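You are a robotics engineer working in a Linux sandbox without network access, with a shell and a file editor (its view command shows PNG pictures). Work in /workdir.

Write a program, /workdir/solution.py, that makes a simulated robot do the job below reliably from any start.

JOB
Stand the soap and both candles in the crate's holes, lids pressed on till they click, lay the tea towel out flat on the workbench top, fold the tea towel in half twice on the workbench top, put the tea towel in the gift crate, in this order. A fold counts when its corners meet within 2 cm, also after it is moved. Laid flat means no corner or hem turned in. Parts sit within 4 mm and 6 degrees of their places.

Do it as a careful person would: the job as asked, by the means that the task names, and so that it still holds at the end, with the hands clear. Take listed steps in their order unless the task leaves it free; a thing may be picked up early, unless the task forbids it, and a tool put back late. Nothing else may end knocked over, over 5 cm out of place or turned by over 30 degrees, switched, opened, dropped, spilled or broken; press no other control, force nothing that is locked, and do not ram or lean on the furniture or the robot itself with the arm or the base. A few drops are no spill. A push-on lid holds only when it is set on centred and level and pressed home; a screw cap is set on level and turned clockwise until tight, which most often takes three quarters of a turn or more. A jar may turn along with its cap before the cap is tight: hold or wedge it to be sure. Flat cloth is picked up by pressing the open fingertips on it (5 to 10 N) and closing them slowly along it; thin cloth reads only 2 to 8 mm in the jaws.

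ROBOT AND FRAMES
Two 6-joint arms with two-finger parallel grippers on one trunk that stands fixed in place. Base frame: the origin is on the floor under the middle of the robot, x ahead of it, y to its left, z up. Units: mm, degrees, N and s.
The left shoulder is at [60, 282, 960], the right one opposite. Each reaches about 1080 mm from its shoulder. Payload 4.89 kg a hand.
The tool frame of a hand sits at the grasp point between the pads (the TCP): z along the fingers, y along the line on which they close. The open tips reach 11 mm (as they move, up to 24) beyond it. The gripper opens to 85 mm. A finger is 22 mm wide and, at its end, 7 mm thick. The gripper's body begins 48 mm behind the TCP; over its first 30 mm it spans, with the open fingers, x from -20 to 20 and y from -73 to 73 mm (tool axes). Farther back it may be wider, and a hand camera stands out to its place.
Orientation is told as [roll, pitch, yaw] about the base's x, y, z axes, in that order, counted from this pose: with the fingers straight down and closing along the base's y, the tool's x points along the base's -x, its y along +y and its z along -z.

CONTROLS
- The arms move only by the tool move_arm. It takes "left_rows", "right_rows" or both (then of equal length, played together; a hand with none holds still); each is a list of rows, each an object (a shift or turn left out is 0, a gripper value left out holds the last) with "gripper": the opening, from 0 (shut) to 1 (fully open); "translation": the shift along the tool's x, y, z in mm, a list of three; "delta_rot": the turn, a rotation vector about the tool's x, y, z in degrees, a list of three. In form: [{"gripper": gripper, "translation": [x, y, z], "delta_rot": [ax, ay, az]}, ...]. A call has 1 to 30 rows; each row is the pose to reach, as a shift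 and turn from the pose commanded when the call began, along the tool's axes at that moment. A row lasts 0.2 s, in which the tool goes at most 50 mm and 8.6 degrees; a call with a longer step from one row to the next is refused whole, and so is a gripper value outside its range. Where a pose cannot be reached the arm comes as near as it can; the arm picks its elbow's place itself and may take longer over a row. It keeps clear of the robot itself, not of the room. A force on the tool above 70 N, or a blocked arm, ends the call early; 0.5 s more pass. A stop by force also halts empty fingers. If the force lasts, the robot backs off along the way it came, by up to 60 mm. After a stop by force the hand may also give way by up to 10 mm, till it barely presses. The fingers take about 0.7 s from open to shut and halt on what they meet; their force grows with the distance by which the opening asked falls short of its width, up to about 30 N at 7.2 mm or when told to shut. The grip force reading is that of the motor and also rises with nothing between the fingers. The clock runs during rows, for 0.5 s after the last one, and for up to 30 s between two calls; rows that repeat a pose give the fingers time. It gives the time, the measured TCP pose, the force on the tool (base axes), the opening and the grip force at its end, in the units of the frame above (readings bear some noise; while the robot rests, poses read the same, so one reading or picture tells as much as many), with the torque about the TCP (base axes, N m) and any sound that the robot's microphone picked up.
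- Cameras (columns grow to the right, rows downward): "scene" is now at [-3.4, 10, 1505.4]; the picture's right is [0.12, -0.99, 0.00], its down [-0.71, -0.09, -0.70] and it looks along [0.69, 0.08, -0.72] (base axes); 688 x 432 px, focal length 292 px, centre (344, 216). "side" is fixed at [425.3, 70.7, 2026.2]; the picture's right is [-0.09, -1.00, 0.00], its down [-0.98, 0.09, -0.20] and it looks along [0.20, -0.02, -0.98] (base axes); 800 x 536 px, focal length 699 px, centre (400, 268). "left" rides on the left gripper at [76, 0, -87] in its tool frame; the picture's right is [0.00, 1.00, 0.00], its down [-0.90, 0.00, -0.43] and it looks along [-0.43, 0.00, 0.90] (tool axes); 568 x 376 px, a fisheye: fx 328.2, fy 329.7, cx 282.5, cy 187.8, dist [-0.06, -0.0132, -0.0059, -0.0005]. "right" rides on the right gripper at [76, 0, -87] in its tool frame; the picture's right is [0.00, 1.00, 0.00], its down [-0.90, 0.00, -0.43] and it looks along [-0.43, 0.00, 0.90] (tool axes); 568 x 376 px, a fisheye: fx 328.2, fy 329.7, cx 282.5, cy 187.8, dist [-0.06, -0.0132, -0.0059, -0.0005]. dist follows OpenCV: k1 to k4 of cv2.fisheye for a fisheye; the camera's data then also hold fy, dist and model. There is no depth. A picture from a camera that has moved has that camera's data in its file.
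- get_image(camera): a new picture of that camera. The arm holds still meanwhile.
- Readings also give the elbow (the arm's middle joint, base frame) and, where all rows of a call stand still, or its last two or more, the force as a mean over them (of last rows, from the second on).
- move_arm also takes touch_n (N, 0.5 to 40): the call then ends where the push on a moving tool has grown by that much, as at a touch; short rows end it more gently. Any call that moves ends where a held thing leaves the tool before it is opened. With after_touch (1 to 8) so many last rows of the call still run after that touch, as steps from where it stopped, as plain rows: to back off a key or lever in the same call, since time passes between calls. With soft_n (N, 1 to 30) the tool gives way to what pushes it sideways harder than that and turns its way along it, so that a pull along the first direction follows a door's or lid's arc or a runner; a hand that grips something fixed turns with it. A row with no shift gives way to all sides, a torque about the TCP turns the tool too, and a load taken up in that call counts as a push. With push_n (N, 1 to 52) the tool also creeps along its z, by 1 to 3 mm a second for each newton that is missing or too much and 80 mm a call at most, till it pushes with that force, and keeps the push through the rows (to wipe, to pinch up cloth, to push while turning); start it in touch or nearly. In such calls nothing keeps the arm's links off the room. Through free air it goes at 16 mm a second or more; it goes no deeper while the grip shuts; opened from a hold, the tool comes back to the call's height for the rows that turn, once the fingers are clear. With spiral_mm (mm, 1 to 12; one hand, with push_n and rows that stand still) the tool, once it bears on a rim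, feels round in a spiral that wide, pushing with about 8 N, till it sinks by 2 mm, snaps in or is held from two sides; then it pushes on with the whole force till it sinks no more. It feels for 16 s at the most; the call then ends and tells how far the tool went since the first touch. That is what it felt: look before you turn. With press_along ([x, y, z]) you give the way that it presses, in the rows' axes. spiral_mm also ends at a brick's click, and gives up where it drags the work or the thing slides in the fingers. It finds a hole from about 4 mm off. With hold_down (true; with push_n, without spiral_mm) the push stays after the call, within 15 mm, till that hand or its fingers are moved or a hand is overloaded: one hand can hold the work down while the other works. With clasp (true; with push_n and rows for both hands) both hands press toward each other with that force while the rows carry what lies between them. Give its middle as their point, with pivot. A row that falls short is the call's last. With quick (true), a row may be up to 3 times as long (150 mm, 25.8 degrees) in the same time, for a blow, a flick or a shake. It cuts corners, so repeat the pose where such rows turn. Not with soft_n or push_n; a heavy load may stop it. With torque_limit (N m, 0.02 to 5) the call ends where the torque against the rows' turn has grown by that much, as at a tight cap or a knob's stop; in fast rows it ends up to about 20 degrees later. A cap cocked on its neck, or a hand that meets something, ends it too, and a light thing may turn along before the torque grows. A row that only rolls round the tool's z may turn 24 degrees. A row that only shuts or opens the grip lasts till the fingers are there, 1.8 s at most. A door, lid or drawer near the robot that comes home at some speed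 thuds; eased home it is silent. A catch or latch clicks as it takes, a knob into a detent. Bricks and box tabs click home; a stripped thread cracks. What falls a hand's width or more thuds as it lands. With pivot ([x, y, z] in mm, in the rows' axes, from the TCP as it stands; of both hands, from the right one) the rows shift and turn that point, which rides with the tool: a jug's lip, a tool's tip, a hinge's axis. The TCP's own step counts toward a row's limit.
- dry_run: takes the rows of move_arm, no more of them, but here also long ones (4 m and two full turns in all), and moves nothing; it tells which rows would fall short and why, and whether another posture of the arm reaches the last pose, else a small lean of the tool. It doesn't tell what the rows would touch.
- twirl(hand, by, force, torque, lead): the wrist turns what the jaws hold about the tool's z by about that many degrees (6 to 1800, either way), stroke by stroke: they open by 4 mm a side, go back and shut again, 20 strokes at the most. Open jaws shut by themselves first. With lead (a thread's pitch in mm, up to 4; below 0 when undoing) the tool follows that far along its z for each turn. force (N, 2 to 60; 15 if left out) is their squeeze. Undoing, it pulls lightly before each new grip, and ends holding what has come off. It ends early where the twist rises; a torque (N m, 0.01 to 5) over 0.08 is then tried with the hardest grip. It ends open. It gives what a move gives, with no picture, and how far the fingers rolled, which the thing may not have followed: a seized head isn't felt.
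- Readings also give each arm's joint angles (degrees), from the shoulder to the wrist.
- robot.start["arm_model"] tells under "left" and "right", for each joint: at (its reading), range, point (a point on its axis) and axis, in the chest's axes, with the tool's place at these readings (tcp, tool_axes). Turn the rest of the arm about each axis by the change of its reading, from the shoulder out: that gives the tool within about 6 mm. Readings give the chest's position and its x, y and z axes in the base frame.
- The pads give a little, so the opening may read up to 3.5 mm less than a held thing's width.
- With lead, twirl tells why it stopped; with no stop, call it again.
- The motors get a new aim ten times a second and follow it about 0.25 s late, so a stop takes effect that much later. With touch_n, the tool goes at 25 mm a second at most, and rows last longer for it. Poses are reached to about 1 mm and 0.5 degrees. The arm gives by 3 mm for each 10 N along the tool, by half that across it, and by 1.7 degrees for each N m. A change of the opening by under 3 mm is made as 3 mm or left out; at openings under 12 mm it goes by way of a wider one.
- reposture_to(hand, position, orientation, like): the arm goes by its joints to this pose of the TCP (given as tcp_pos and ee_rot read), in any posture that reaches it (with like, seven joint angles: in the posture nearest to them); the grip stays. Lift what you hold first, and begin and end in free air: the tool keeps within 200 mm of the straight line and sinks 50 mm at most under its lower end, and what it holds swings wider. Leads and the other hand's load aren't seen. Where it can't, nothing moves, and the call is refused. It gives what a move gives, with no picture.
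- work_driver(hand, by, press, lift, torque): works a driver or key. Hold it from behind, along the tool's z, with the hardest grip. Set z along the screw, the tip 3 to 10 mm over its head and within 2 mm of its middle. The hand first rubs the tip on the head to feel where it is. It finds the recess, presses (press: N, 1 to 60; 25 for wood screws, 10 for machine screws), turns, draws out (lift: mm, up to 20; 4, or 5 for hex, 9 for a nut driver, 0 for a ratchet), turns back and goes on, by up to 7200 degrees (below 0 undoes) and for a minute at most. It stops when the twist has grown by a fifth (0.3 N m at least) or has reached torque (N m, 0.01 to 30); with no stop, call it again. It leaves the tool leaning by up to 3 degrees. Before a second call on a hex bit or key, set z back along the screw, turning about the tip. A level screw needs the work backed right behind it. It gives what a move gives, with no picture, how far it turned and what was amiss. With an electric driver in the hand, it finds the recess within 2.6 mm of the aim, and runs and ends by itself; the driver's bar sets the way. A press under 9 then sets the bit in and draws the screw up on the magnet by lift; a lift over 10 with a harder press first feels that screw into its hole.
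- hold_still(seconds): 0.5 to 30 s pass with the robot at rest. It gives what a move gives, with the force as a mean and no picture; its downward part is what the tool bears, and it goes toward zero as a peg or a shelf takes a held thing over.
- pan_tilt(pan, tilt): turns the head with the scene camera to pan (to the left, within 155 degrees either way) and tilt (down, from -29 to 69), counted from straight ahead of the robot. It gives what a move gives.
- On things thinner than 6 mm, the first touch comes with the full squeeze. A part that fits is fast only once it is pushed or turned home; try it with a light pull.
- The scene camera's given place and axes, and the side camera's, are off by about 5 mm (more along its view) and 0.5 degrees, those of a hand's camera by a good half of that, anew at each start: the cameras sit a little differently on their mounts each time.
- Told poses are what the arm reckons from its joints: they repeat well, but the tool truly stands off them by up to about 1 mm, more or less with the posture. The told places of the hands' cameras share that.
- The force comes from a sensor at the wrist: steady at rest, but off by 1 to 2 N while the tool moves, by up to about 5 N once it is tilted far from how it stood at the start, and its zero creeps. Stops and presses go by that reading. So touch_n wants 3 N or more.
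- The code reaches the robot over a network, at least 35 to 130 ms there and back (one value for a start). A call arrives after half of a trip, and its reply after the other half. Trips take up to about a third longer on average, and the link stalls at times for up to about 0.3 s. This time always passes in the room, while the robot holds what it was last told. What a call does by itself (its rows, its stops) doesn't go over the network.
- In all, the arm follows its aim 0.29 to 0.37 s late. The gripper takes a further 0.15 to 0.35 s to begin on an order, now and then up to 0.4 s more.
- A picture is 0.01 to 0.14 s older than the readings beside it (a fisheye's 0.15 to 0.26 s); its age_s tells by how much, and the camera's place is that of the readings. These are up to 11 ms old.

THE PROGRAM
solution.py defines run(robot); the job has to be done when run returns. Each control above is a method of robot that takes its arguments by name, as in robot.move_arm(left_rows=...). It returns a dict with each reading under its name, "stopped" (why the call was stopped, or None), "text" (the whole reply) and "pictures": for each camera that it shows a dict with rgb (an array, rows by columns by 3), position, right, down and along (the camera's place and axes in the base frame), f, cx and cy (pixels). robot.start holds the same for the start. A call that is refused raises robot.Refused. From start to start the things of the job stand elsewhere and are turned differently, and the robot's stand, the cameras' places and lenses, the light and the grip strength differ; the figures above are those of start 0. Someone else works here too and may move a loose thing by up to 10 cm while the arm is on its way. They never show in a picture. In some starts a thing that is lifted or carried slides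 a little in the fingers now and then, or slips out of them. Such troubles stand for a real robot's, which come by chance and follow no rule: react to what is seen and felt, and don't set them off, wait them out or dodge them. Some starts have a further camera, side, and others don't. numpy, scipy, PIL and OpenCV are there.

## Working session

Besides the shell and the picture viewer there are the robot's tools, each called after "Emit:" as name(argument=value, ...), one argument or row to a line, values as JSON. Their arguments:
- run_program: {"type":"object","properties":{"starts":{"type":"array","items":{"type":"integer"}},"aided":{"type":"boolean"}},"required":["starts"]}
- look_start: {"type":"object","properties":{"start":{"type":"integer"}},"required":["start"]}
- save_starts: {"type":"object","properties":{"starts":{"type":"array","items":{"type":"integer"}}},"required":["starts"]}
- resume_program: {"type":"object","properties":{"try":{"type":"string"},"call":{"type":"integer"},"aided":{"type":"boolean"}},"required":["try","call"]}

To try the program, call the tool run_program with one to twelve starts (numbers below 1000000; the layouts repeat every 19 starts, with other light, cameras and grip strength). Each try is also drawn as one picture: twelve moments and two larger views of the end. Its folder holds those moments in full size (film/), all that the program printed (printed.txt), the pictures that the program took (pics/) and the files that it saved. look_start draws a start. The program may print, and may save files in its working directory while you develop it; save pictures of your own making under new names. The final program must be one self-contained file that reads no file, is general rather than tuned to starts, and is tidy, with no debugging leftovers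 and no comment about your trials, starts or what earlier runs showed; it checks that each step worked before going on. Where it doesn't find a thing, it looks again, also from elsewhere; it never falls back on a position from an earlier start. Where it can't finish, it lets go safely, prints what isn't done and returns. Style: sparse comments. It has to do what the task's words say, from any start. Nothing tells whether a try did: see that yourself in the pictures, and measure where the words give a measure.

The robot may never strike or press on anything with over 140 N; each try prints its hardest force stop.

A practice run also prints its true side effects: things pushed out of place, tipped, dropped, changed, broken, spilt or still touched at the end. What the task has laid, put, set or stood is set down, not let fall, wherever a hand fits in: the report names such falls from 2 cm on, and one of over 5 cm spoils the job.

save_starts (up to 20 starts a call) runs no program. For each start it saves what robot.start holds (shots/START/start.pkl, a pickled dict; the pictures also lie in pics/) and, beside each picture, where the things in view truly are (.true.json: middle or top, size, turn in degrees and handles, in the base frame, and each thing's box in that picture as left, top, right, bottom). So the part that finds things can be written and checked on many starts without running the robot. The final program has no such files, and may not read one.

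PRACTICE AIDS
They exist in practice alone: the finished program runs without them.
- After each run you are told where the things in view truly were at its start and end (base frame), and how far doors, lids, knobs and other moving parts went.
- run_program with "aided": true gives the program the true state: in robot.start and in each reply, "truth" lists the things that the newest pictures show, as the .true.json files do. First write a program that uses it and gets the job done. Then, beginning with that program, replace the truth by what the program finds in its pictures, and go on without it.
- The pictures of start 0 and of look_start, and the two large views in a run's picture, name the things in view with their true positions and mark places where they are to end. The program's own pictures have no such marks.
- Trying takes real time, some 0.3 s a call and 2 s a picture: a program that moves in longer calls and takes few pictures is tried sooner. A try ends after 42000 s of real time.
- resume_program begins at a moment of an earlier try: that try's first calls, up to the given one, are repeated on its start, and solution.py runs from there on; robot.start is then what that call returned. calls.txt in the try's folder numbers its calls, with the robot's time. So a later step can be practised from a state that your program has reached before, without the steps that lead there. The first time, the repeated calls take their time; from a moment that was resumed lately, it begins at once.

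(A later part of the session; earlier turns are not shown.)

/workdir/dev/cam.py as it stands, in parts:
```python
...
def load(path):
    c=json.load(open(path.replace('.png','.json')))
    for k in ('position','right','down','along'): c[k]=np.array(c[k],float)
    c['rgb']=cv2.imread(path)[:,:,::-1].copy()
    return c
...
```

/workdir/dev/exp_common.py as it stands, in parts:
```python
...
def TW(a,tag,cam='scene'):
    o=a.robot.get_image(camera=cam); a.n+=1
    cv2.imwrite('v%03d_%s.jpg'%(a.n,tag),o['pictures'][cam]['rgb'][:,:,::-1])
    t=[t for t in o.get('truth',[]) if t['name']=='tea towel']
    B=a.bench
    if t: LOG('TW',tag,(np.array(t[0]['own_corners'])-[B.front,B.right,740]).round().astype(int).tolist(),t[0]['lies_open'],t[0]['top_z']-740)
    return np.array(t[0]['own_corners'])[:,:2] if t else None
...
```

```bash
cd /workdir; cat dev/story.py | head -40; python3 dev/story.py 069 | cut -c1-1800
```

```text
import sys,re,glob,ast,numpy as np
def cs(l): return np.array(ast.literal_eval(l[l.index('[['):l.index(']]')+2]),float)
for d in sorted(glob.glob('/workdir/runs/%s_start*'%sys.argv[1])):
    L=open(d+'/log.txt').read().splitlines(); out=[]; on=False; span=0; t=None
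    for i,l in enumerate(L):
        w=l.split(' ',3)+['']
        if w[2]=='STATE': on=True
        if not on: continue
        if ' TW hang' in l:
            c=cs(l); out.append('\n    %s %s H%.0f'%(w[0],w[1],np.linalg.norm(c-[175,330,570],axis=1).min()))
        if ' TW trail' in l: t=cs(l)
        if w[2]=='lowest':
            p=ast.literal_eval(l[l.index('['):l.index(']')+1]); e=np.linalg.norm(t[:,:2]-p,axis=1)[t[:,2]<25]
            out.append('%s%.0f'%('t' if 'True' in l else 'n',e.min() if len(e) else 999))
        if w[2]=='span' and (i+1==len(L) or L[i+1].split()[2]!='span'): out.append('S%.0f'%float(w[3].split()[0]))
        if w[2]=='apex': out.append('X')
        if ' TW before' in l:
            c=cs(l); z=np.sort(c[:,2]); out.append('L%s(%d,%d,%d,%d)'%(w[1],*z))
        if w[2]=='open':
            out.append('o'+w[3].replace(' ','').replace('.0',''))
        if w[2]=='frame':
            s=ast.literal_eval(re.findall(r'\[[^\]]*\]',l)[1]); v=[0,float(l.split("stray ")[1].split()[0]),np.max(ast.literal_eval(l.split("blunt ")[1].split(" hearts")[0]))]
            if s[1]>400 and s[0]>270: out.append('F%s:%.0f/%.0f,%.0f,%.0f'%(w[1],min(s[0],s[2]),min(s[1],s[3]),v[1],v[2]))
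        if w[2]=='line': out.append('FOLD')
        if w[2]=='TROUBLE': out.append('!'+w[3][:28].replace('the ','').replace(' ','_'))
    print(d[-2:],' '.join(out))
77 
    234 c117 H47 t1 S535 X S443 S443 Lc158(11,19,283,293) o298[35,41] Fc186:327/477,3,3 FOLD FOLD FOLD
79 
    212 c114 H32 n4 t2 
    306 c146 H23 n6 n31 t1 S538 X S444 S444 Lc201(22,111,278,290) o310[-25,25] S465 S465 Lc235(8,14,271,290) o335[31,44] Fc263:329/475,4,4 FOLD FOLD !towel_does_not_lie_as_it !towel_does_not_lie_as_it 
    760 c345 H117 t40 S478 S479 X S465 S465 Lc390(51,194,222,276) o334[-38,3] S501 S504 X S488 S487 Lc465(73,152,190,248) o365[-38,-38] S490 S494 X S521 X S481 S482 Lc560(124,142,203,267) o356[-38,-38] 
    1323 c585 H35 
    1330 c589 H35 n44 t9 S542 X S437 S437 Lc637(14,53,264,286) o297[17,38] Fc674:326/476,3,4 FOLD FOLD FOLD
80 
    199 c104 H27 t25 S469 S471 X S420 S420 Lc147(31,39,277,310) o283[-4,25] 
    369 c170 H18 n81 n74 n85 
    484 c210 H35 n6 t30 S457 S458 X S546 X S445 S445 Lc282(26,28,278,278) o312[33.3,40] Fc310:327/476,3,5 FOLD FOLD FOLD
81 
    272 c137 H43 t2 
    336 c162 H27 t29 S552 X S446 S445 Lc203(19,21,277,283) o295[33,41] Fc231:328/476,3,4 FOLD FOLD FOLD
82 !towel_slipped_out 
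    300 c147 H28 t4 S549 X S444 S444 Lc188(11,26,283,295) o329[43,49] Fc207:327/476,3,3 FOLD !towel_does_not_lie_as_it !towel_does_not_lie_as_it 
    693 c313 H13 t1 S581 X S448 S448 Lc355(16,26,276,283) o335[44,51] Fc374:326/476,3,4 FOLD FOLD !towel_does_not_lie_as_it !towel_does_not_lie_as_it 
    1097 c485 H31 n46 t62 
    1192 c515 H97 t82 S469 S469 X S485 S484 Lc566(181,188,270,291) o381[-38,-38] 
    1386 c589 H73 t2 S461 S461 X !stopped_in_row_9_(left_hand) 
    1545 c651 H102 n23 n4 t2 S484 !towel_slipped_out 
    1724 c714 H89 t2 
    1792 c737 H20 t1 S542 X S497 S498 X S379 S387 Lc800(1,104,134,276) o256[-38,48.3] Fc811:275/413,119,166 
    2003 c822 H23 t60 S596 X S430 S430 Lc864(18,30,275,305) o313[30,51] Fc902:324/469,11,15 S462 S462 Fc940:290/475,5,6 !towel_slipped_out !towel_could_not_be_laid_
83 
    228 c115 H34 t78 S498 S532 !towel_slipped_out 
    342 c157 H68 n48 n46 n25 S495 S500 X S458 S458 Lc213(26,86,212,275) o298[-37,8] S468 S467 Lc263(7,12,280,288) o310[-38,28] S466 S466 Lc295(11,14,282,289) o309[5,24] Fc323:327/478,2,4 FOLD FOLD !towel_does_not_lie_as_it !towel_does_not_lie_as_it 
    978 c425 H111 t33 
    1044 c448 H61 t4 
    1113 c473 H32 n54 t41 S467 S474 X S444 S442 Lc527(25,107,281,300) o277[-38,22] 
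    1307 c549 H23 t1 S539 X S455 S455 Lc591(23,74,274,308) o294[-38,6] S456 S455 Lc625(10,16,288,297) o294[1,24] Fc653:327/478,3,6 FOLD FOLD !towel_does_not_lie_as_it !towel_does_not_lie_as_it 
    1798 c759 H31 n119 n118 n126 
    1914 c795 H194 t0 
    1976 c819 H38 t5 S573 !towel_slipped_out 
    2087 c860 H31 n1 n2 n1 S559 X S426 S430 Lc915(21,60,282,290) o264[24.9,31] Fc953:326/474,10,15 S462 S462 !towel_could_not_be_laid_
84 
    238 c119 H35 n18 n17 n22 S472 S475 X S427 S428 Lc176(23,40,278,309) o277[3,14] Fc214:328/478,2,4 FOLD !towel_does_not_lie_as_it !towel_does_not_lie_as_it 
    701 c319 H175 t2 !towel_is_not_where_it_wa 
    774 c352 H28 n176 n203 n209 
    884 c389 H181 t4 
    951 c413 H35 n56 t3 
    1042 c445 H31 t78 S468 S470 X S428 S429 Lc490(15,32,281,300) o285[12,20] Fc509:330/476,2,4 FOLD !towel_does_not_lie_as_it !towel_does_not_lie_as_it 
    1321 c561 H37 n168 n160 n172 
    1430 c597 H206 t3 
    1499 c622 H42 n2 n1 t3 S539 X S378 S379 Lc679(42,43,282,291) o215[11,15] !towel_was_not_found !towel_was_not_found Fc725:388/605,194,125 !towel_could_not_be_pinch Fc754:388/451,137,165 !towel_could_not_be_pinch !towel_was_not_found !towel_was_not_found !towel_was_not_found !towel_was_not_found !towel_was_not_found !towel_was_not_found !towel_was_not_found Fc913:384/689,193,217 !towel_could_not_be_pinch !towel_was_not_found !towel_was_not_found !towel_was_not_found !towel_was_not_found !towel_was_not_found !towel_was_not_found !towel_was_not_found !towel_was_not_found !towel_was_not_found !towel_was_not_found
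85 
    247 c125 H35 n17 n19 n20 
    360 c162 H34 n39 t2 S520 S518 X S435 S435 Lc213(19,113,277,278) o297[-36,18] S460 S460 Lc245(10,14,281,289) o326[15,23] Fc283:329/476,4,5 S462 S462 Fc311:281/476,8,6 S467 S467 Lc334(16,17,275,275) o336[36,40] Fc353:328/478,3,4 FOLD FOLD !move_arm_was_refused:_row_1_ !towel_does_not_lie_as_it 
    1081 c476 H32 t3 S560 X S415 S414 Lc518(18,22,276,307) o270[36,41] Fc546:329/476,4,5 FOLD FOLD !move_arm_was_refused:_row_1_ !towel_does_not_lie_as_it 
    1450 c642 H31 t5 
    1518 c666 H36 n61 t4 S576 X S440 S441 Lc719(19,29,280,285) o303[37.1,41] Fc747:327/479,4,4 FOLD FOLD !move_arm_was_refused:_row_1_ !towel_does_not_lie_as_it 
    1964 c870 H11 t77 S541 X S454 S455 Lc913(38,112,258,284) o320[-15,40] S463 S463 Lc945(10,14,280,297) o331[27,33] Fc964:329/476,3,4 FOLD !stopped_in_row_4_(left_hand) Fc982:327/434,4,4 !towel_does_not_lie_as_it Fc995:328/434,3,4 S451 S451 Lc1016(16,24,268,272) o314[36,42] !towel_could_not_be_laid_
87 
    329 c161 H102 t3 S486 S487 X S477 S479 Lc204(56,207,224,275) o356[-38,-8] 
    499 c229 H26 n32 t2 S549 X S441 S441 Lc278(19,19,278,294) o236[32,34] Fc306:329/478,3,5 FOLD FOLD FOLD 
    1127 c488 H48 n999 n999 n999 
    1240 c525 H113 n4 n15 n2 !towel_slipped_out 
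    1412 c590 H21 n40 n57 n37 
    1529 c627 H28 n104 n123 n105 !towel_is_not_where_it_wa 
    1680 c683 H117 n160 n144 n140 
    1791 c720 H170 t4 
    1868 c746 H34 n3 n4 n23 S532 X S403 S402 Lc801(29,67,282,302) o232[2.9,30] Fc854:324/477,29,41 S456 S456 Fc884:274/476,4,6 S468 S468 Lc905(14,20,270,278) o270[34,39] Fc933:329/475,3,4 FOLD FOLD !towel_does_not_lie_as_it !towel_does_not_lie_as_it
89 
    228 c114 H31 n57 n61 n58 S468 S472 X S425 S426 Lc171(22,31,276,289) o211[44,49] Fc208:327/477,4,64 S469 S470 Lc238(7,17,281,293) o305[41,46] Fc285:325/479,2,16 !towel_is_not_where_it_wa Fc328:328/479,4,4 FOLD FOLD !towel_does_not_lie_as_it !towel_does_not_lie_as_it 
    928 c419 H100 n196 n226 n2 
    1049 c457 H21 t40 
    1120 c480 H67 t27 S488 S491 X S477 !towel_slipped_out !towel_is_not_where_it_wa 
    1319 c564 H170 n59 n55 n63 
    1433 c601 H42 n19 n3 n22 
    1547 c638 H29 n11 n2 n18 S546 !towel_slipped_out 
    1710 c696 H9 n10 n12 n10 S496 S499 X S448 S450 Lc753(53,138,278,297) o249[-38,15.6] 
    1931 c776 H42 t75 
    2001 c801 H87 n106 n93 n141 S487 S488 X S434 S436 Lc858(43,212,228,275) o227[-38,-17] 
    2218 c881 H93 t1 !towel_is_not_where_it_wa 
    2301 c911 H112 n38 n32 t50 S455 S456 X S449 S450 Lc970(49,258,259,270) o252[-38,-22] !towel_could_not_be_laid_
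90 
    224 c114 H22 t2 S538 X S443 S443 Lc155(11,20,286,289) o333[21,26] Fc174:329/476,3,4 FOLD FOLD FOLD 
    714 c312 H50 n85 n93 n108 
    830 c348 H127 t6 
    907 c377 H30 n153 n160 n153 
    1020 c413 H109 t2 !no_corner_of_towel_was_c 
    1116 c452 H22 t3 S564 X S435 S435 Lc496(3,21,278,302) o326[28.8,46.2] Fc534:323/474,12,18 S455 S455 Fc574:293/473,8,12 
    1431 c590 H27 t1 S520 X S400 S400 Lc639(31,187,289,298) o278[-38,0] 
    1617 c662 H12 n45 t7 S524 X S404 S404 Lc712(36,251,288,306) o283[-38,-10] 
    1815 c737 H32 t3 S559 X S373 S372 Lc783(16,42,275,283) o243[17,23] Fc793:376/781,192,333 !arm_fell_short !towel_could_not_be_pinch !towel_could_not_be_pinch Fc893:388/765,196,330 !arm_fell_short Fc935:395/792,198,327 !arm_fell_short Fc959:329/737,182,366 !towel_could_not_be_pinch !towel_could_not_be_laid_
94 
    268 c135 H16 n4 t1 S533 X S402 S401 Lc183(18,54,275,277) o218[16.5,32] 
    482 c216 H34 t9 S565 X S456 S457 Lc258(1,18,256,276) o288[31,39] Fc286:330/477,4,4 FOLD !towel_does_not_lie_as_it !towel_does_not_lie_as_it 
    880 c392 H37 t2 S566 X S445 S444 Lc434(10,24,283,295) o274[35,40] Fc462:329/480,3,4 FOLD FOLD !towel_does_not_lie_as_it !towel_does_not_lie_as_it 
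    1266 c564 H113 t31 !towel_is_not_where_it_wa 
    1340 c594 H16 t2 S572 X S437 S438 Lc638(12,24,276,277) o267[36,44] Fc666:330/480,3,4 FOLD FOLD FOLD
```

```bash
cd /workdir; for d in runs/069_*; do echo $d $(stat -c %y $d/log.txt | cut -c12-19) $(stat -c %y $d/film.png | cut -c12-19) $(ls -t $d/*.pkl | head -1 | xargs stat -c %y | cut -c12-19) $(tail -1 $d/log.txt | cut -d' ' -f1); done; nproc; uptime; python3 dev/folds.py 069 | cut -c1-260; grep -h "refused" runs/069_start85/log.txt | cut -c1-300
```

```text
runs/069_start77 14:17:46 00:00:00 14:17:46 686
runs/069_start79 15:50:52 00:00:00 15:50:52 1791
runs/069_start80 14:56:17 00:00:00 14:56:17 1015
runs/069_start81 14:30:18 00:00:00 14:30:18 784
runs/069_start82 16:21:55 00:00:00 16:21:55 2370
runs/069_start83 16:30:11 00:00:00 16:30:11 2430
runs/069_start84 16:00:41 00:00:00 16:00:41 2346
runs/069_start85 16:06:59 00:00:00 16:06:59 2357
runs/069_start87 16:47:39 00:00:00 16:47:39 2519
runs/069_start89 16:47:22 00:00:00 16:47:22 2514
runs/069_start90 16:35:40 00:00:00 16:35:40 2342
runs/069_start94 15:30:56 00:00:00 15:30:56 1810
2
 19:53:26 up 12:00,  0 users,  load average: 0.00, 0.00, 0.00
77 398 c186 0(180,0)(10,-10)(36,35,(20,-10))
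     c217 s [[-1,0],[-2,-2],[-327,0]] top 7 [330,239,329,238] 0 3 [3,3,1,1] [2,5]
     c249 s [[7,2],[-1,-2],[4,2]] top 21 [163,242,163,241] 11 4 [2,4,4,1] [3,3]
     c261 s [[-8,0],[1,4],[-4,-2]] top 20 [167,238,164,241] 5 5 [3,2,2,3] [1,7]
     c301 p [[0,0],[-1,2],[-4,0]] top 25 [168,241,162,238] 9 4 [3,1,1,1] [5,12]
79 594 c263 -180(0,180)(-10,10)(24,35,(-10,20))
     c285 s [[8,4],[4,0],[328,6]] top 15 [332,240,330,240] 5 5 [3,7,2,0] [0,3]
     c317 s [[4,4],[-22,4],[16,-4]] top 22 [169,240,165,244] 0 4 [4,5,0,3] [7,9]
       c317 TROUBLE the towel does not lie as it should
79 1533 c674 -179(0,180)(-10,10)(24,35,(-10,20))
     c696 s [[2,4],[2,4],[324,2]] top 13 [331,241,329,240] 1 4 [3,5,2,1] [1,3]
     c728 s [[2,4],[-24,2],[14,-2]] top 20 [171,239,162,243] 1 5 [3,1,0,1] [6,11]
     c740 s [[-2,-2],[22,-4],[-12,6]] top 20 [164,240,170,239] 3 2 [0,1,1,2] [5,10]
     c779 p [[0,0],[14,0],[0,4]] top 28 [163,241,172,234] 0 3 [1,1,1,2] [7,8]
80 732 c310 -180(0,180)(-10,10)(24,35,(-10,20))
     c332 s [[20,-14],[6,-5],[324,2]] top 12 [332,237,330,240] 2 4 [6,3,1,1] [1,6]
     c364 s [[22,-12],[20,-1],[-4,-3]] top 16 [171,239,161,242] 4 3 [5,5,1,1] [7,10]
     c376 s [[-20,14],[-18,2],[4,4]] top 14 [163,240,169,239] 0 3 [1,0,4,4] [7,8]
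     c423 p [[-10,0],[-18,1],[2,4]] top 21 [157,239,170,237] 8 4 [0,1,6,4] [7,9]
81 513 c231 -180(0,180)(-10,10)(24,35,(-10,20))
     c253 s [[4,0],[4,-2],[326,-2]] top 9 [332,237,330,240] 2 3 [5,3,1,1] [1,6]
     c285 s [[4,0],[11,-2],[-4,-4]] top 14 [173,240,163,241] 1 3 [4,5,0,2] [5,9]
     c297 s [[-4,-2],[-11,2],[4,2]] top 14 [162,239,169,241] 3 2 [0,0,2,3] [4,8]
     c336 p [[-4,-2],[-4,2],[2,2]] top 20 [162,241,167,234] 2 3 [0,2,3,3] [2,11]
82 453 c207 0(180,0)(10,-10)(24,35,(20,-10))
     c256 s [[22,-34],[24,3],[-324,-9]] top 17 [333,232,331,253] 7 9 [9,2,1,3] [13,14]
       c256 TROUBLE the towel does not lie as it should
82 849 c374 0(180,0)(10,-10)(24,35,(20,-10))
     c423 s [[-17,32],[-18,-1],[-325,32]] top 32 [326,240,330,238] 6 5 [2,4,2,6] [3,4]
     c455 s [[-138,150],[-23,8],[-120,144]] top 37 [167,251,166,258] 12 9 [10,3,0,6] [3,13]
       c455 TROUBLE the towel does not lie as it should
83 760 c323 179(0,180)(-10,10)(24,35,(-10,20))
     c363 s [[-6,8],[-5,0],[-327,6]] top 16 [335,238,329,240] 3 5 [8,1,0,0] [1,3]
     c395 s [[-15,6],[-7,0],[-4,7]] top 15 [177,238,163,241] 2 4 [6,2,0,1] [8,9]
       c395 TROUBLE the towel does not lie as it should
83 1562 c653 179(0,180)(-10,10)(24,35,(-10,20))
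     c684 s [[4,1],[7,-5],[323,1]] top 16 [335,237,328,240] 4 6 [9,4,1,0] [4,7]
     c716 s [[6,1],[18,3],[-10,-2]] top 21 [176,240,163,241] 10 5 [7,2,4,1] [7,10]
     c728 s [[-7,-2],[-17,-1],[9,1]] top 22 [165,243,180,229] 7 5 [5,4,6,1] [9,10]
       c728 TROUBLE the towel does not lie as it should
84 475 c214 180(0,180)(-10,10)(24,35,(-10,20))
     c263 s [[33,-1],[18,-7],[324,25]] top 17 [339,236,341,240] 0 10 [8,13,3,9] [12,14]
       c263 TROUBLE the towel does not lie as it should
84 1207 c509 179(0,180)(-10,10)(24,35,(-10,20))
     c531 s [[-10,4],[-8,-1],[-325,2]] top 18 [338,239,329,240] 1 7 [11,2,1,3] [2,4]
       c531 TROUBLE the towel does not lie as it should
85 824 c353 -180(0,180)(-10,10)(24,35,(-10,20))
     c402 s [[-12,13],[-8,-1],[-328,17]] top 17 [333,241,331,239] 1 5 [8,4,0,7] [1,3]
       c419 TROUBLE move_arm was refused: row 1 steps farther than a row can; nothing move
85 1246 c546 180(0,180)(-10,10)(24,35,(-10,20))
     c568 s [[-12,6],[-8,-4],[-326,1]] top 17 [336,237,329,241] 2 6 [8,2,0,3] [3,3]
       c585 TROUBLE move_arm was refused: row 1 steps farther than a row can; nothing move
85 1715 c747 180(0,180)(-10,10)(24,35,(-10,20))
     c796 s [[8,5],[8,-4],[322,5]] top 13 [337,239,331,240] 1 4 [7,3,2,1] [5,5]
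       c813 TROUBLE move_arm was refused: row 1 steps farther than a row can; nothing move
85 2194 c964 -180(0,180)(-10,10)(24,35,(-10,20))
       c974 TROUBLE stopped in row 4 (left hand): the held thing left the tool; the comman
87 700 c306 -1(180,0)(10,-10)(24,35,(20,-10))
     c355 s [[6,6],[8,-3],[325,8]] top 23 [333,238,330,241] 1 6 [6,5,7,1] [3,7]
     c387 s [[8,7],[8,-4],[-2,7]] top 29 [170,241,168,242] 7 7 [4,3,0,3] [3,9]
     c399 s [[-8,-7],[-8,5],[2,-7]] top 28 [167,240,170,243] 0 4 [1,2,1,2] [3,12]
     c446 p [[-10,-8],[-5,3],[1,-7]] top 23 [167,242,170,235] 0 3 [2,1,1,3] [3,16]
87 2332 c933 1(180,0)(10,-10)(24,35,(20,-10))
     c964 s [[0,-10],[-2,-2],[-325,2]] top 24 [332,240,328,238] 1 8 [3,4,1,12] [1,4]
     c996 s [[10,-12],[-2,-2],[13,-2]] top 23 [165,234,167,243] 1 10 [3,6,11,3] [11,14]
       c996 TROUBLE the towel does not lie as it should
89 726 c328 0(180,0)(10,-10)(24,35,(20,-10))
     c359 s [[-4,0],[-4,-4],[-328,0]] top 9 [333,241,329,239] 3 3 [3,5,2,1] [1,4]
     c391 s [[14,2],[-2,-3],[10,7]] top 29 [168,238,160,246] 2 9 [5,6,1,11] [6,7]
       c391 TROUBLE the towel does not lie as it should
90 376 c174 0(180,0)(10,-10)(24,35,(20,-10))
     c196 s [[-4,0],[-4,-2],[-325,-1]] top 13 [332,240,329,239] 1 4 [4,4,2,1] [1,5]
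     c228 s [[9,2],[-3,-2],[7,2]] top 22 [164,243,162,243] 9 5 [2,5,5,1] [2,5]
     c240 s [[-10,-1],[4,2],[-8,-1]] top 21 [167,237,167,240] 3 5 [3,1,2,4] [3,7]
     c280 p [[-2,-3],[0,2],[-10,1]] top 26 [168,241,170,239] 6 4 [5,1,1,3] [2,15]
94 659 c286 180(0,180)(-10,10)(24,35,(-10,20))
     c335 s [[-14,29],[-15,2],[-326,29]] top 33 [330,243,330,233] 2 11 [2,4,1,3] [3,3]
       c335 TROUBLE the towel does not lie as it should
94 1052 c462 -179(0,180)(-10,10)(24,35,(-10,20))
     c502 s [[-7,4],[-4,-1],[-329,6]] top 16 [335,238,330,243] 2 5 [7,1,1,1] [1,3]
     c534 s [[-17,4],[-6,-2],[-5,8]] top 16 [178,239,162,243] 3 3 [5,3,1,1] [7,7]
       c534 TROUBLE the towel does not lie as it should
94 1516 c666 -180(0,180)(-10,10)(24,35,(-10,20))
     c697 s [[-6,7],[-3,-3],[-328,9]] top 15 [334,238,331,242] 0 4 [6,2,0,1] [1,3]
     c729 s [[-17,4],[-5,-5],[-6,7]] top 15 [177,238,166,242] 1 4 [5,0,0,3] [7,7]
     c741 s [[15,-5],[5,4],[4,-8]] top 14 [166,242,174,240] 0 3 [2,1,4,1] [7,7]
     c780 p [[13,0],[11,5],[0,-4]] top 22 [163,240,170,234] 0 6 [1,1,7,2] [3,7]
971 c419 TROUBLE move_arm was refused: row 1 steps farther than a row can; nothing moved
1341 c585 TROUBLE move_arm was refused: row 1 steps farther than a row can; nothing moved
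1855 c813 TROUBLE move_arm was refused: row 1 steps farther than a row can; nothing moved
```

```bash
cd /workdir; s(){ echo "== $1"; awk -v a=$2 -v b=$3 '{c=substr($2,2)+0} c>=a&&c<=b' runs/069_start$1/log.txt | cut -c1-${4:-150}; }; s 82 207 256 | grep -E "==|TW|draw|slack"; s 82 374 423 | grep -E "==|TW|draw|slack"; s 84 214 263| grep -E "==|TW|draw|slack"; s 94 286 335| grep -E "==|TW|draw|slack"; s 85 353 420| grep -E "==|TW|draw|slack|edge|line"; grep -m1 STATE runs/069_start85/log.txt; sed -n 412,422p runs/069_start85/calls.txt | cut -c1-250
```

```text
== 82
453 c207 TW survey [[12, 577, 1], [11, 105, 2], [338, 102, 1], [338, 579, 2]] 1.0 5.0
482 c216 TW pinch [[19, 565, 1], [10, 132, 2], [336, 121, 1], [346, 557, 2]] 0.9 21.0
492 c219 slack 6.2 [[-2.3, 0.4, -0.6], [-0.7, 0.3, -1.3]] [2.3, 2.3]
492 c220 TW hung [[27, 132, 1], [8, 134, 38], [324, 136, 26], [349, 146, 20]] 0.1 254.0
502 c223 TW down [[23, 241, 6], [0, 274, 1], [324, 255, 3], [349, 256, 1]] 0.5 22.0
516 c229 TW survey [[23, 241, 6], [0, 274, 1], [324, 255, 3], [349, 256, 1]] 0.5 16.0
516 c229 draw back [[312.5, 465.2], [320.2, 469.2]] [[324.8, 272.0], [319.8, 268.0]]
535 c238 TW survey [[24, 245, 6], [2, 279, 1], [323, 254, 4], [348, 256, 1]] 0.5 17.0
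535 c238 draw back [[315.8, 463.8], [319.8, 467.8]] [[324.2, 271.4], [319.8, 267.4]]
554 c247 TW survey [[25, 247, 6], [3, 281, 1], [325, 254, 3], [349, 256, 1]] 0.5 17.0
554 c247 draw back [[318.4, 463.2], [320.4, 467.2]] [[324.0, 272.4], [321.0, 268.4]]
574 c256 TW survey [[25, 247, 6], [3, 281, 1], [325, 253, 3], [349, 256, 1]] 0.5 17.0
== 82
849 c374 TW survey [[13, 572, 1], [12, 101, 2], [338, 99, 1], [339, 575, 2]] 1.0 5.0
878 c383 TW pinch [[9, 543, 1], [24, 110, 2], [349, 120, 1], [335, 554, 2]] 0.9 16.0
890 c386 slack 14.8 [[-2.7, 1.0, -0.6], [0.1, 0.0, -0.1]] [2.0, 2.0]
890 c387 TW hung [[-9, 137, 38], [2, 142, 18], [325, 144, 17], [312, 141, 16]] 0.1 252.0
900 c390 TW down [[-17, 287, 1], [-2, 256, 3], [326, 252, 1], [308, 252, 1]] 0.5 21.0
914 c396 TW survey [[-17, 288, 1], [-1, 257, 3], [325, 251, 1], [307, 252, 1]] 0.5 32.0
914 c396 draw back [[304.8, 461.5], [319.8, 465.5]] [[303.5, 267.5], [320.5, 263.5]]
933 c405 TW survey [[-2, 283, 2], [15, 251, 3], [342, 251, 1], [324, 251, 1]] 0.5 32.0
933 c405 draw back [[318.8, 462.6], [319.8, 466.6]] [[319.7, 266.8], [320.3, 262.8]]
952 c414 TW survey [[-1, 283, 2], [15, 251, 3], [342, 252, 1], [324, 252, 1]] 0.5 32.0
952 c414 draw back [[319.0, 462.5], [320.0, 466.5]] [[319.4, 267.1], [319.9, 263.1]]
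971 c423 TW survey [[-1, 283, 2], [16, 251, 3], [342, 252, 1], [324, 251, 1]] 0.5 32.0
== 84
475 c214 TW survey [[340, 78, 1], [338, 551, 10], [16, 553, 3], [12, 80, 2]] 1.0 10.0
496 c223 TW pinch [[357, 110, 1], [338, 529, 10], [15, 529, 3], [29, 97, 1]] 0.9 18.0
507 c226 slack 7.0 [[1.7, 0.1, -0.7], [-1.1, 0.4, -0.8]] [2.0, 2.0]
507 c227 TW hung [[346, 142, 39], [315, 175, 18], [7, 144, 25], [30, 123, 25]] 0.1 258.0
518 c230 TW down [[348, 272, 1], [314, 278, 1], [4, 262, 1], [21, 255, 5]] 0.5 25.0
530 c236 TW survey [[348, 272, 1], [314, 278, 1], [4, 262, 1], [21, 255, 5]] 0.5 18.0
530 c236 draw back [[316.8, 467.9], [317.8, 471.9]] [[320.8, 284.1], [313.8, 280.1]]
548 c245 TW survey [[346, 277, 1], [313, 279, 1], [4, 262, 1], [21, 255, 5]] 0.5 18.0
548 c245 draw back [[315.5, 471.2], [317.5, 475.2]] [[319.3, 286.9], [313.7, 282.9]]
567 c254 TW survey [[347, 279, 1], [314, 281, 1], [5, 262, 1], [22, 255, 5]] 0.5 18.0
567 c254 draw back [[316.8, 471.9], [318.8, 475.9]] [[318.6, 289.2], [314.5, 285.2]]
585 c263 TW survey [[347, 280, 1], [314, 281, 1], [5, 262, 1], [23, 255, 4]] 0.5 17.0
== 94
659 c286 TW survey [[17, 567, 1], [16, 95, 3], [343, 94, 1], [340, 566, 8]] 1.0 8.0
680 c295 TW pinch [[17, 545, 1], [19, 111, 3], [347, 112, 1], [342, 543, 8]] 0.9 18.0
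691 c298 slack 5.2 [[-0.3, 0.9, 0.4], [-2.0, 3.4, -0.2]] [2.3, 2.3]
691 c299 TW hung [[14, 141, 33], [26, 140, 21], [347, 144, 29], [337, 150, 29]] 0.1 259.0
702 c302 TW down [[-4, 288, 3], [10, 260, 2], [337, 257, 1], [321, 259, 1]] 0.5 26.0
714 c308 TW survey [[-7, 296, 3], [5, 267, 2], [333, 257, 1], [317, 260, 1]] 0.5 33.0
714 c308 draw back [[316.6, 473.1], [318.7, 477.1]] [[311.0, 276.5], [320.0, 272.5]]
733 c317 TW survey [[-1, 289, 3], [13, 260, 2], [341, 258, 1], [325, 260, 1]] 0.5 33.0
733 c317 draw back [[317.0, 473.6], [319.0, 477.6]] [[318.3, 277.0], [320.3, 273.0]]
752 c326 TW survey [[0, 289, 3], [13, 260, 2], [341, 259, 1], [325, 260, 1]] 0.5 33.0
752 c326 draw back [[318.3, 474.1], [319.3, 478.1]] [[318.7, 277.2], [319.7, 273.2]]
770 c335 TW survey [[0, 289, 3], [14, 260, 2], [341, 258, 1], [326, 260, 1]] 0.5 33.0
== 85
824 c353 TW survey [[8, 575, 1], [12, 106, 8], [338, 103, 1], [334, 579, 1]] 1.0 8.0
824 c353 line -180 (0, 180) (-10, 10) (24, 35, (-10, 20))
838 c358 edges 599 1.0
851 c362 TW pinch [[8, 551, 1], [16, 125, 8], [342, 122, 1], [334, 560, 1]] 0.9 18.0
861 c365 slack 5.6 [[3.8, -0.3, -1.8], [-2.5, 0.8, 0.5]] [2.4, 2.1]
861 c366 TW hung [[10, 147, 28], [36, 138, 28], [336, 124, 26], [330, 156, 19]] 0.1 259.0
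871 c369 TW down [[-4, 274, 1], [8, 261, 9], [334, 254, 1], [324, 254, 1]] 0.5 24.0
883 c375 TW survey [[-4, 274, 1], [8, 261, 9], [334, 254, 1], [324, 254, 1]] 0.5 17.0
883 c375 draw back [[315.9, 469.4], [320.0, 473.4]] [[313.8, 272.9], [320.8, 268.9]]
901 c384 TW survey [[2, 271, 1], [14, 258, 9], [340, 254, 1], [330, 254, 1]] 0.5 17.0
901 c384 draw back [[318.6, 468.8], [319.9, 472.8]] [[321.7, 270.4], [319.7, 266.4]]
920 c393 TW survey [[2, 271, 1], [14, 258, 9], [338, 255, 1], [330, 254, 1]] 0.5 17.0
920 c393 draw back [[319.0, 468.6], [320.0, 472.6]] [[320.0, 271.9], [320.2, 267.9]]
938 c402 TW survey [[2, 271, 1], [14, 258, 9], [338, 255, 1], [330, 254, 1]] 0.5 17.0
955 c411 TW survey [[-32, 271, -18], [-28, 259, 0], [298, 258, 1], [288, 257, 1]] 0.5 18.0
955 c411 edge [1.4, 0.1] 90.6 1.5
955 c411 line 90 (0, 0) (0, 0) (0, -10, (0, 0))
962 c416 edges 1139 1.0
971 c419 TW stood [[-32, 273, 8], [-18, 260, 26], [298, 258, 1], [288, 257, 1]] 0.5 26.0
193 c101 STATE {'bench': (469.5, -479.0), 'crate': [676.5, 311.9, 267.7], 'mounts': {'left': [1.2, 1.13, 0.91, -0.07, 0.49, 0.24], 'right': [-3.18, 3.04, 1.63, -0.14, -0.18, -0.13]}, 'home': [689.7, 233.4, 354.9]}
412 956.6 s move_arm
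413 958.7 s move_arm
414 962.4 s move_arm
415 962.4 s get_image
416 962.8 s get_image
417 968.4 s move_arm
418 970.9 s move_arm
419 971.0 s get_image
420 974.6 s move_arm
421 978.9 s move_arm
422 979.0 s get_image
```

```bash
cd /workdir; s(){ echo "== $1"; awk -v a=$2 -v b=$3 '{c=substr($2,2)+0} c>=a&&c<=b' runs/069_start$1/log.txt | cut -c1-${4:-150}; }; s 84 600 696 | grep -E "==|TW|pinched|span|open"; s 90 725 795 | grep -E "==|TW|pinched|span|open"; for s in 77 79 80 81 82 83 84 85 87 89 90 94; do grep -m1 STATE runs/069_start$s/log.txt | cut -c1-50; done
```

```text
== 84
1445 c601 TW trail [[187, 81, 52], [225, 124, 66], [178, 319, 1], [168, 248, 1]] 0.1 279.0
1480 c615 pinched right 42.0 0 0 4.0
1499 c622 TW hang [[146, 307, 39], [133, 360, 328], [176, 289, 581], [153, 322, 136]] 0.1 591.0
1513 c626 TW trail [[150, 325, 8], [153, 178, 161], [169, 93, 420], [120, 246, 2]] 0.2 424.0
1537 c633 TW trail [[157, 317, 7], [170, 179, 157], [146, 103, 408], [120, 240, 16]] 0.1 421.0
1559 c640 TW trail [[146, 314, 11], [133, 158, 160], [193, 94, 417], [131, 217, 4]] 0.2 424.0
1581 c649 pinched left 42.0 0 0 4.4
1597 c653 span 539.2 True [[-2.0, -5.0, -0.0], [1.0, 6.0, 0.0]] [2.8, 2.0]
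1609 c658 TW laid [[298, 629, 58], [150, 206, 18], [288, 39, 66], [202, 438, 1]] 0.3 81.0
1630 c669 pinched left 55.0 0 0 2.4
1638 c672 span 378.3 True [[-2.0, -3.0, -0.0], [2.0, 4.0, -0.0]] [2.4, 2.0]
1645 c675 span 379.1 True [[-2.0, -3.0, 0.0], [2.0, 5.0, -0.0]] [2.4, 2.0]
1656 c679 TW before [[321, 499, 43], [336, 125, 42], [339, 118, 282], [337, 546, 291]] 0.2 308.0
1665 c683 TW midlay [[201, 515, 1], [239, 118, 1], [-47, 119, -2], [-42, 547, 8]] 0.8 31.0
1665 c683 open 215 [11.0, 15.0]
== 90
1795 c730 pinched right 42.0 0 0 2.7
1815 c737 TW hang [[182, 369, 32], [224, 308, 309], [178, 298, 571], [116, 367, 147]] 0.1 587.0
1830 c741 TW trail [[192, 349, 13], [232, 92, 158], [171, 98, 418], [145, 219, 11]] 0.2 433.0
1854 c752 pinched left 42.0 0 0 4.8
1871 c756 span 559.2 True [[0.0, -5.0, -2.0], [-0.0, 5.0, -2.0]] [2.4, 2.7]
1884 c762 TW laid [[314, 619, 51], [117, 221, 1], [286, 34, 62], [143, 443, 1]] 0.5 77.0
1906 c773 pinched left 55.0 0 0 2.4
1914 c776 span 372.9 True [[1.0, -3.0, -2.0], [-0.0, 4.0, -2.0]] [2.1, 2.7]
1921 c779 span 371.5 True [[0.0, -3.0, -3.0], [0.0, 4.0, -2.0]] [2.1, 2.7]
1931 c783 TW before [[331, 505, 42], [357, 132, 16], [337, 136, 283], [347, 535, 275]] 0.1 303.0
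1940 c787 TW midlay [[153, 494, 1], [237, 152, 10], [-47, 136, -5], [-22, 544, -6]] 0.8 41.0
1940 c787 open 243 [17.0, 23.0]
1952 c793 TW survey [[-173, 445, -685], [-15, 382, -739], [31, 454, -727], [-58, 574, -715]] 0.2 -676.0
195 c101 STATE {'bench': (519.0, -378.5), 'crate':
178 c98 STATE {'bench': (466.5, -480.5), 'crate': 
162 c88 STATE {'bench': (517.5, -479.0), 'crate': 
224 c117 STATE {'bench': (516.0, -477.5), 'crate':
191 c99 STATE {'bench': (417.0, -431.0), 'crate': 
189 c99 STATE {'bench': (417.0, -530.0), 'crate': 
199 c101 STATE {'bench': (519.0, -479.0), 'crate':
193 c101 STATE {'bench': (469.5, -479.0), 'crate':
255 c129 STATE {'bench': (468.0, -380.0), 'crate':
190 c98 STATE {'bench': (418.5, -380.0), 'crate': 
190 c99 STATE {'bench': (420.0, -428.0), 'crate': 
227 c118 STATE {'bench': (417.0, -530.0), 'crate':
```

```bash
cd /workdir; cat > dev/slid.py <<'EOF'
import sys,re,glob,ast,numpy as np
def cs(l): return np.array(ast.literal_eval(l[l.index('[['):l.index(']]')+2]),int)
R=[]
for d in sorted(glob.glob('/workdir/runs/06[459]_start*')):
    L=open(d+'/log.txt').read().splitlines()
    for i,l in enumerate(L):
        if ' span ' in l: sp=float(l.split()[3])
        if ' TW midlay' in l and i+2<len(L) and ' open ' in L[i+1] and '[' in L[i+1]:
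            o=ast.literal_eval(L[i+1][L[i+1].index('['):])
            if o[0]<0 or o[1]-o[0]>35: continue
            n=[m for m in L[i+2:i+6] if 'TW survey' in m]
            a=cs(l); k=np.argsort(a[:,0])
            b=cs(n[0]) if n else a*0
            R.append((o[0],d[-11:],l.split()[1],int(sp),o,a[k,0].tolist(),b[k[2:],0].tolist(),b[k[:2],2].tolist()))
R.sort()
for r in R[:26]: print(*r[1:])
print(len(R),[r[1:] for r in R[26:] if min(np.array(r[6])-r[5][2:])<-6])
EOF
python3 dev/slid.py; python3 - <<'EOF'
import cv2,glob,numpy as np
fs=['runs/069_start84/v683_midlay.jpg','runs/069_start90/v787_midlay.jpg','runs/069_start85/v419_stood.jpg','runs/069_start85/v585_stood.jpg']
im=[cv2.imread(f) for f in fs]
im=[cv2.resize(i[110:330,200:540] if k<2 else i,(680,440)) for k,i in enumerate(im)]
cv2.imwrite('viz/m.png',np.vstack([np.hstack(im[i:i+2]) for i in range(0,len(im),2)]))
EOF
```

```text
069_start83 c629 455 [1.0, 24.0] [-36, -21, 216, 236] [213, 236] [-76, -93]
064_start54 c249 441 [2.0, 23.0] [-42, -24, 218, 242] [210, 238] [-73, -97]
069_start87 c805 402 [2.9, 30.0] [-55, -51, 124, 239] [124, 233] [-103, -75]
069_start84 c180 427 [3.0, 14.0] [-44, -18, 226, 233] [225, 229] [-78, -82]
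064_start42 c454 462 [5.0, 13.0] [-24, -22, 228, 234] [228, 234] [-85, -79]
064_start49 c311 466 [5.0, 11.0] [-24, -24, 228, 234] [226, 232] [-83, -81]
069_start83 c299 466 [5.0, 24.0] [-23, -23, 221, 237] [219, 237] [-78, -96]
064_start42 c165 412 [6.0, 18.0] [-44, -22, 194, 242] [192, 238] [-77, -83]
064_start54 c455 448 [8.0, 24.0] [-38, -36, 206, 240] [200, 240] [-69, -100]
064_start41 c161 426 [9.0, 15.0] [-42, -20, 232, 240] [230, 234] [-79, -80]
064_start55 c489 374 [9.0, 16.0] [-49, -43, 146, 242] [149, 236] [-77, -56]
065_start72 c630 416 [9.0, 40.9] [-30, -24, 129, 239] [129, 235] [-77, -114]
064_start42 c269 463 [10.0, 16.0] [-22, -20, 236, 236] [234, 234] [-81, -79]
064_start55 c398 377 [10.0, 18.0] [-47, -33, 149, 241] [150, 236] [-76, -47]
064_start50 c186 440 [10.8, 18.0] [-47, -23, 237, 240] [235, 236] [-77, -78]
064_start45 c180 429 [11.0, 20.0] [-46, -18, 232, 242] [230, 238] [-79, -81]
064_start49 c461 444 [11.0, 21.0] [-50, -42, 228, 242] [228, 238] [-80, -74]
065_start67 c319 422 [11.0, 36.0] [-41, -36, 200, 239] [197, 237] [-113, -74]
069_start84 c683 379 [11.0, 15.0] [-47, -42, 201, 239] [0, 0] [0, 0]
064_start50 c381 446 [12.0, 20.0] [-43, -36, 238, 241] [236, 237] [-79, -77]
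065_start74 c186 454 [12.0, 18.0] [-49, -16, 238, 240] [236, 234] [-77, -76]
069_start84 c494 428 [12.0, 20.0] [-47, -18, 236, 242] [235, 241] [-65, -71]
064_start46 c168 430 [13.0, 20.0] [-44, -22, 234, 240] [232, 238] [-78, -80]
064_start55 c587 450 [14.0, 22.0] [-36, -34, 237, 241] [0, 0] [0, 0]
064_start42 c548 457 [15.0, 20.0] [-48, -38, 240, 242] [234, 242] [-78, -67]
064_start45 c271 474 [15.0, 24.0] [-44, -28, 242, 242] [240, 240] [-78, -77]
77 [('064_start40', 'c607', 402, [17.0, 26.0], [-48, -26, 227, 239], [0, 0], [0, 0]), ('069_start90', 'c787', 371, [17.0, 23.0], [-47, -22, 153, 237], [-173, -15], [-727, -715]), ('065_start73', 'c182', 452, [27.0, 42.0], [-38, -22, 220, 240], [212, 238], [-74, -99]), ('069_start82', 'c868', 429, [30.0, 51.0], [-37, -32, 213, 228], [214, 221], [-57, -77]), ('069_start85', 'c1020', 451, [36.0, 42.0], [-38, -36, 238, 242], [0, 0], [0, 0]), ('065_start69', 'c764', 443, [45.0, 51.0], [-47, -41, 219, 241], [0, 0], [0, 0])]
```

View /workdir/viz/m.png

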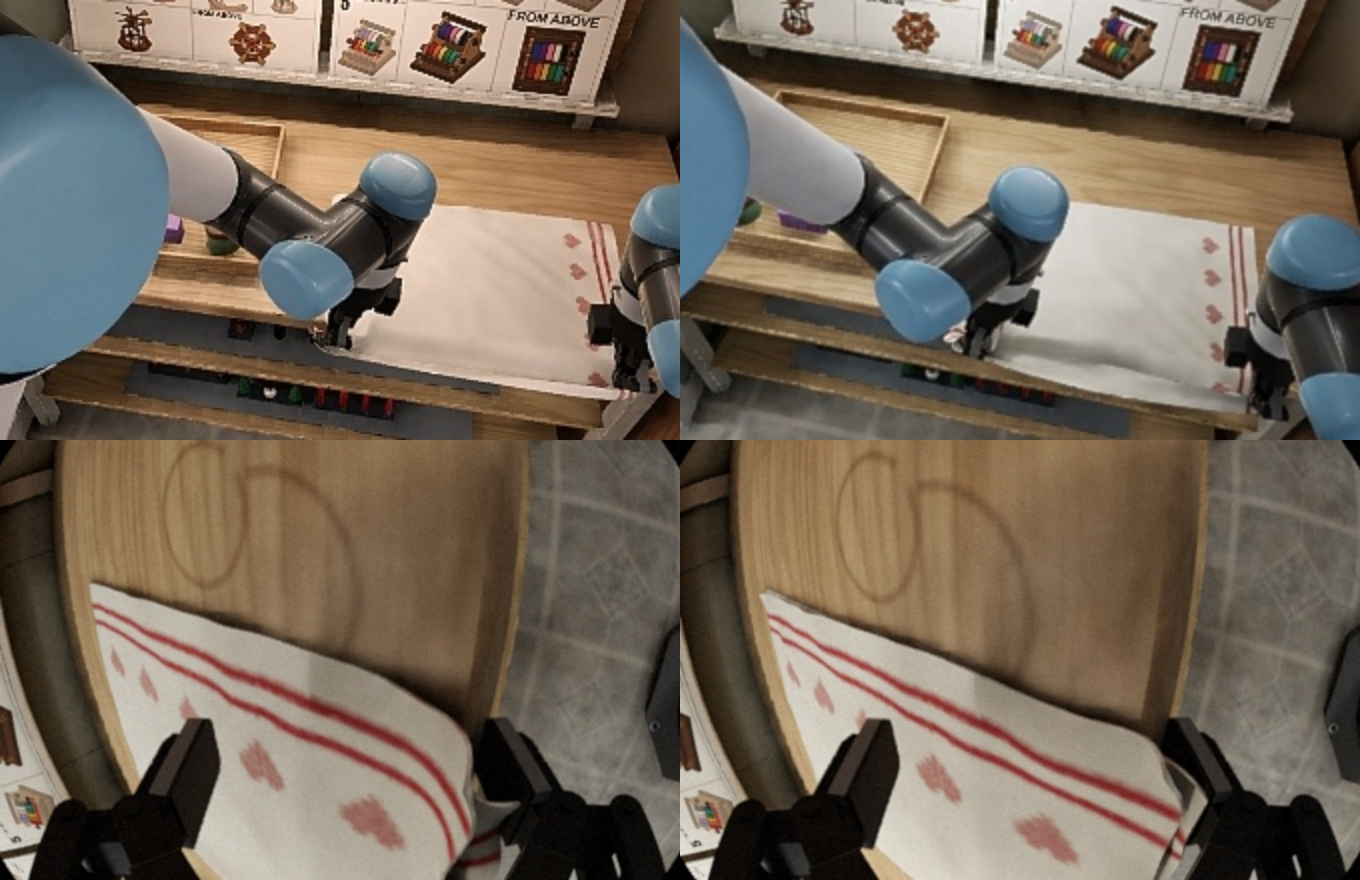

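```bash
cd /workdir; sed -n 682,692p runs/069_start84/calls.txt | tr '\n' ';'; echo; sed -n 786,794p runs/069_start90/calls.txt| tr '\n' ';'; ls runs/069_start84/shot6[89]* runs/069_start90/*79*; python3 - <<'EOF'
import cv2,glob,numpy as np,pickle
def L(f): return cv2.imread(f) if f.endswith('jpg') else pickle.load(open(f,'rb'))['sh']['rgb'][:,:,::-1]
fs=sorted(glob.glob('runs/069_start84/shot6[89]*'))[1:3]+['runs/069_start90/shot792.pkl','runs/069_start90/v793_survey.jpg']
im=[cv2.resize(L(f),(568,376)) for f in fs[:3]]
cv2.imwrite('viz/m.png',np.hstack(im))
EOF
grep -n "def find_bench" -A62 src/d_sight.py | head -90
```

```text
682 1664.6 s get_image;683 1664.9 s get_image;684 1668.2 s move_arm;685 1669.9 s move_arm;686 1673.0 s move_arm;687 1677.2 s move_arm;688 1677.2 s get_image;689 1678.3 s move_arm;690 1680.5 s move_arm;691 1680.5 s get_image;692 1682.7 s move_arm;
786 1940.1 s get_image;787 1940.4 s get_image;788 1943.0 s move_arm;789 1944.6 s move_arm;790 1947.7 s move_arm;791 1951.9 s move_arm;792 1952.0 s get_image;793 1952.3 s get_image;794 1960.3 s move_arm;runs/069_start84/shot682.pkl
runs/069_start84/shot688.pkl
runs/069_start84/shot691.pkl
runs/069_start84/shot694.pkl
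runs/069_start84/shot697.pkl
runs/069_start84/shot699.pkl
runs/069_start90/shot179.pkl
runs/069_start90/shot279.pkl
runs/069_start90/shot679.pkl
runs/069_start90/shot792.pkl
runs/069_start90/shot796.pkl
runs/069_start90/v793_survey.jpg
3:def find_bench(shot, near=None):
4-    """The bench from its front edge and its ends; near is an earlier guess to be made exact."""
5-    step = 3.0 if near is None else 1.5
6-    low, high = ((300, -1000), (1150, 1200)) if near is None else (
7-        (near.front - 42, near.right - 45), (near.front + 330, near.left + 48))
8-    view = TopView(shot, low, high, BENCH_TOP, step)
9-    r, g, b = np.moveaxis(view.logs(1.3 * step), -1, 0)
10-    wood = g + 1.5 * (g - b) - 2.0 * abs(r - g - np.median((r - g)[view.seen]))
11-    seen = ~grown(~view.seen, 3)
12-    rise_x, rise_y = (np.clip(d / 0.06, -0.3, 1) * seen for d in np.gradient(wood))
13-    fall_y = np.clip(-np.gradient(wood, axis=1) / 0.06, -0.3, 1) * seen
14-    wide, deep = round((Bench.WIDTH + 20) / step), round(300 / step)
15-    sums = np.cumsum(rise_x, axis=1)
16-    front = (sums[:, wide:] - sums[:, :-wide])[:-deep]
17-    sums = np.cumsum(rise_y[:, :-wide] + fall_y[:, wide:], axis=0)
18-    ends = sums[deep:] - sums[:-deep]
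19-    score = cv2.GaussianBlur((front + 2 * ends).astype(np.float32), (0, 0), 1.0)
20-    best = np.unravel_index(np.argmax(score), score.shape)
21-    if front[best] * step < 180 or ends[best] * step < 70:
22-        return None
23-    return Bench(*(view.place(best) + (20 if near is None else 7, 10)), BENCH_TOP)
24-
25-
26-class Solid:
27-    """An upright box or cylinder."""
28-
29-    def __init__(self, xy, yaw, half, radius, top):
30-        self.xy, self.yaw, self.half, self.radius, self.top = np.array(xy, float), yaw, np.array(half), radius, top
31-
32-    def place(self, local):
33-        return self.xy + np.asarray(local, float) @ np.array([heading(self.yaw), heading(self.yaw + 90)])
34-
35-    def local(self, xy):
36-        return (np.asarray(xy, float)[..., :2] - self.xy) @ np.array([heading(self.yaw), heading(self.yaw + 90)]).T
37-
38-    def beside(self, xy):
39-        past = abs(self.local(xy)) - self.half
40-        return np.linalg.norm(np.maximum(past, 0), axis=-1) + np.minimum(past.max(-1), 0) - self.radius
41-
42-    def gap(self, points):
43-        return np.hypot(np.maximum(self.beside(points), 0), np.maximum(points[..., 2] - self.top, 0))
44-
45-    def rim(self, spacing=3.0):
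46-        """Points of the outline and their outward normals."""
47-        if self.radius:
48-            t = np.linspace(0, 2 * np.pi, round(2 * np.pi * self.radius / spacing), endpoint=False)
49-            normals = np.column_stack([np.cos(t), np.sin(t)])
50-            return self.xy + self.radius * normals, normals
51-        points, normals = [], []
52-        for n in np.array([(1, 0), (0, 1), (-1, 0), (0, -1)]):
53-            reach = abs(normal(n)) @ self.half - 2.5
54-            for t in np.linspace(-reach, reach, round(2 * reach / spacing) + 1):
55-                points.append(n * self.half + t * normal(n))
56-                normals.append(n)
57-        return self.place(points), self.place(normals) - self.xy
58-
59-    def shift(self, change):
60-        self.xy, self.yaw = self.xy + change[:2], self.yaw + change[2]
61-
62-
63-def moved(points, normals, offsets):
64-    return points + offsets[..., None] * np.pad(normals, [(0, 0)] * (normals.ndim - 1) + [(0, 1)])
65-
```

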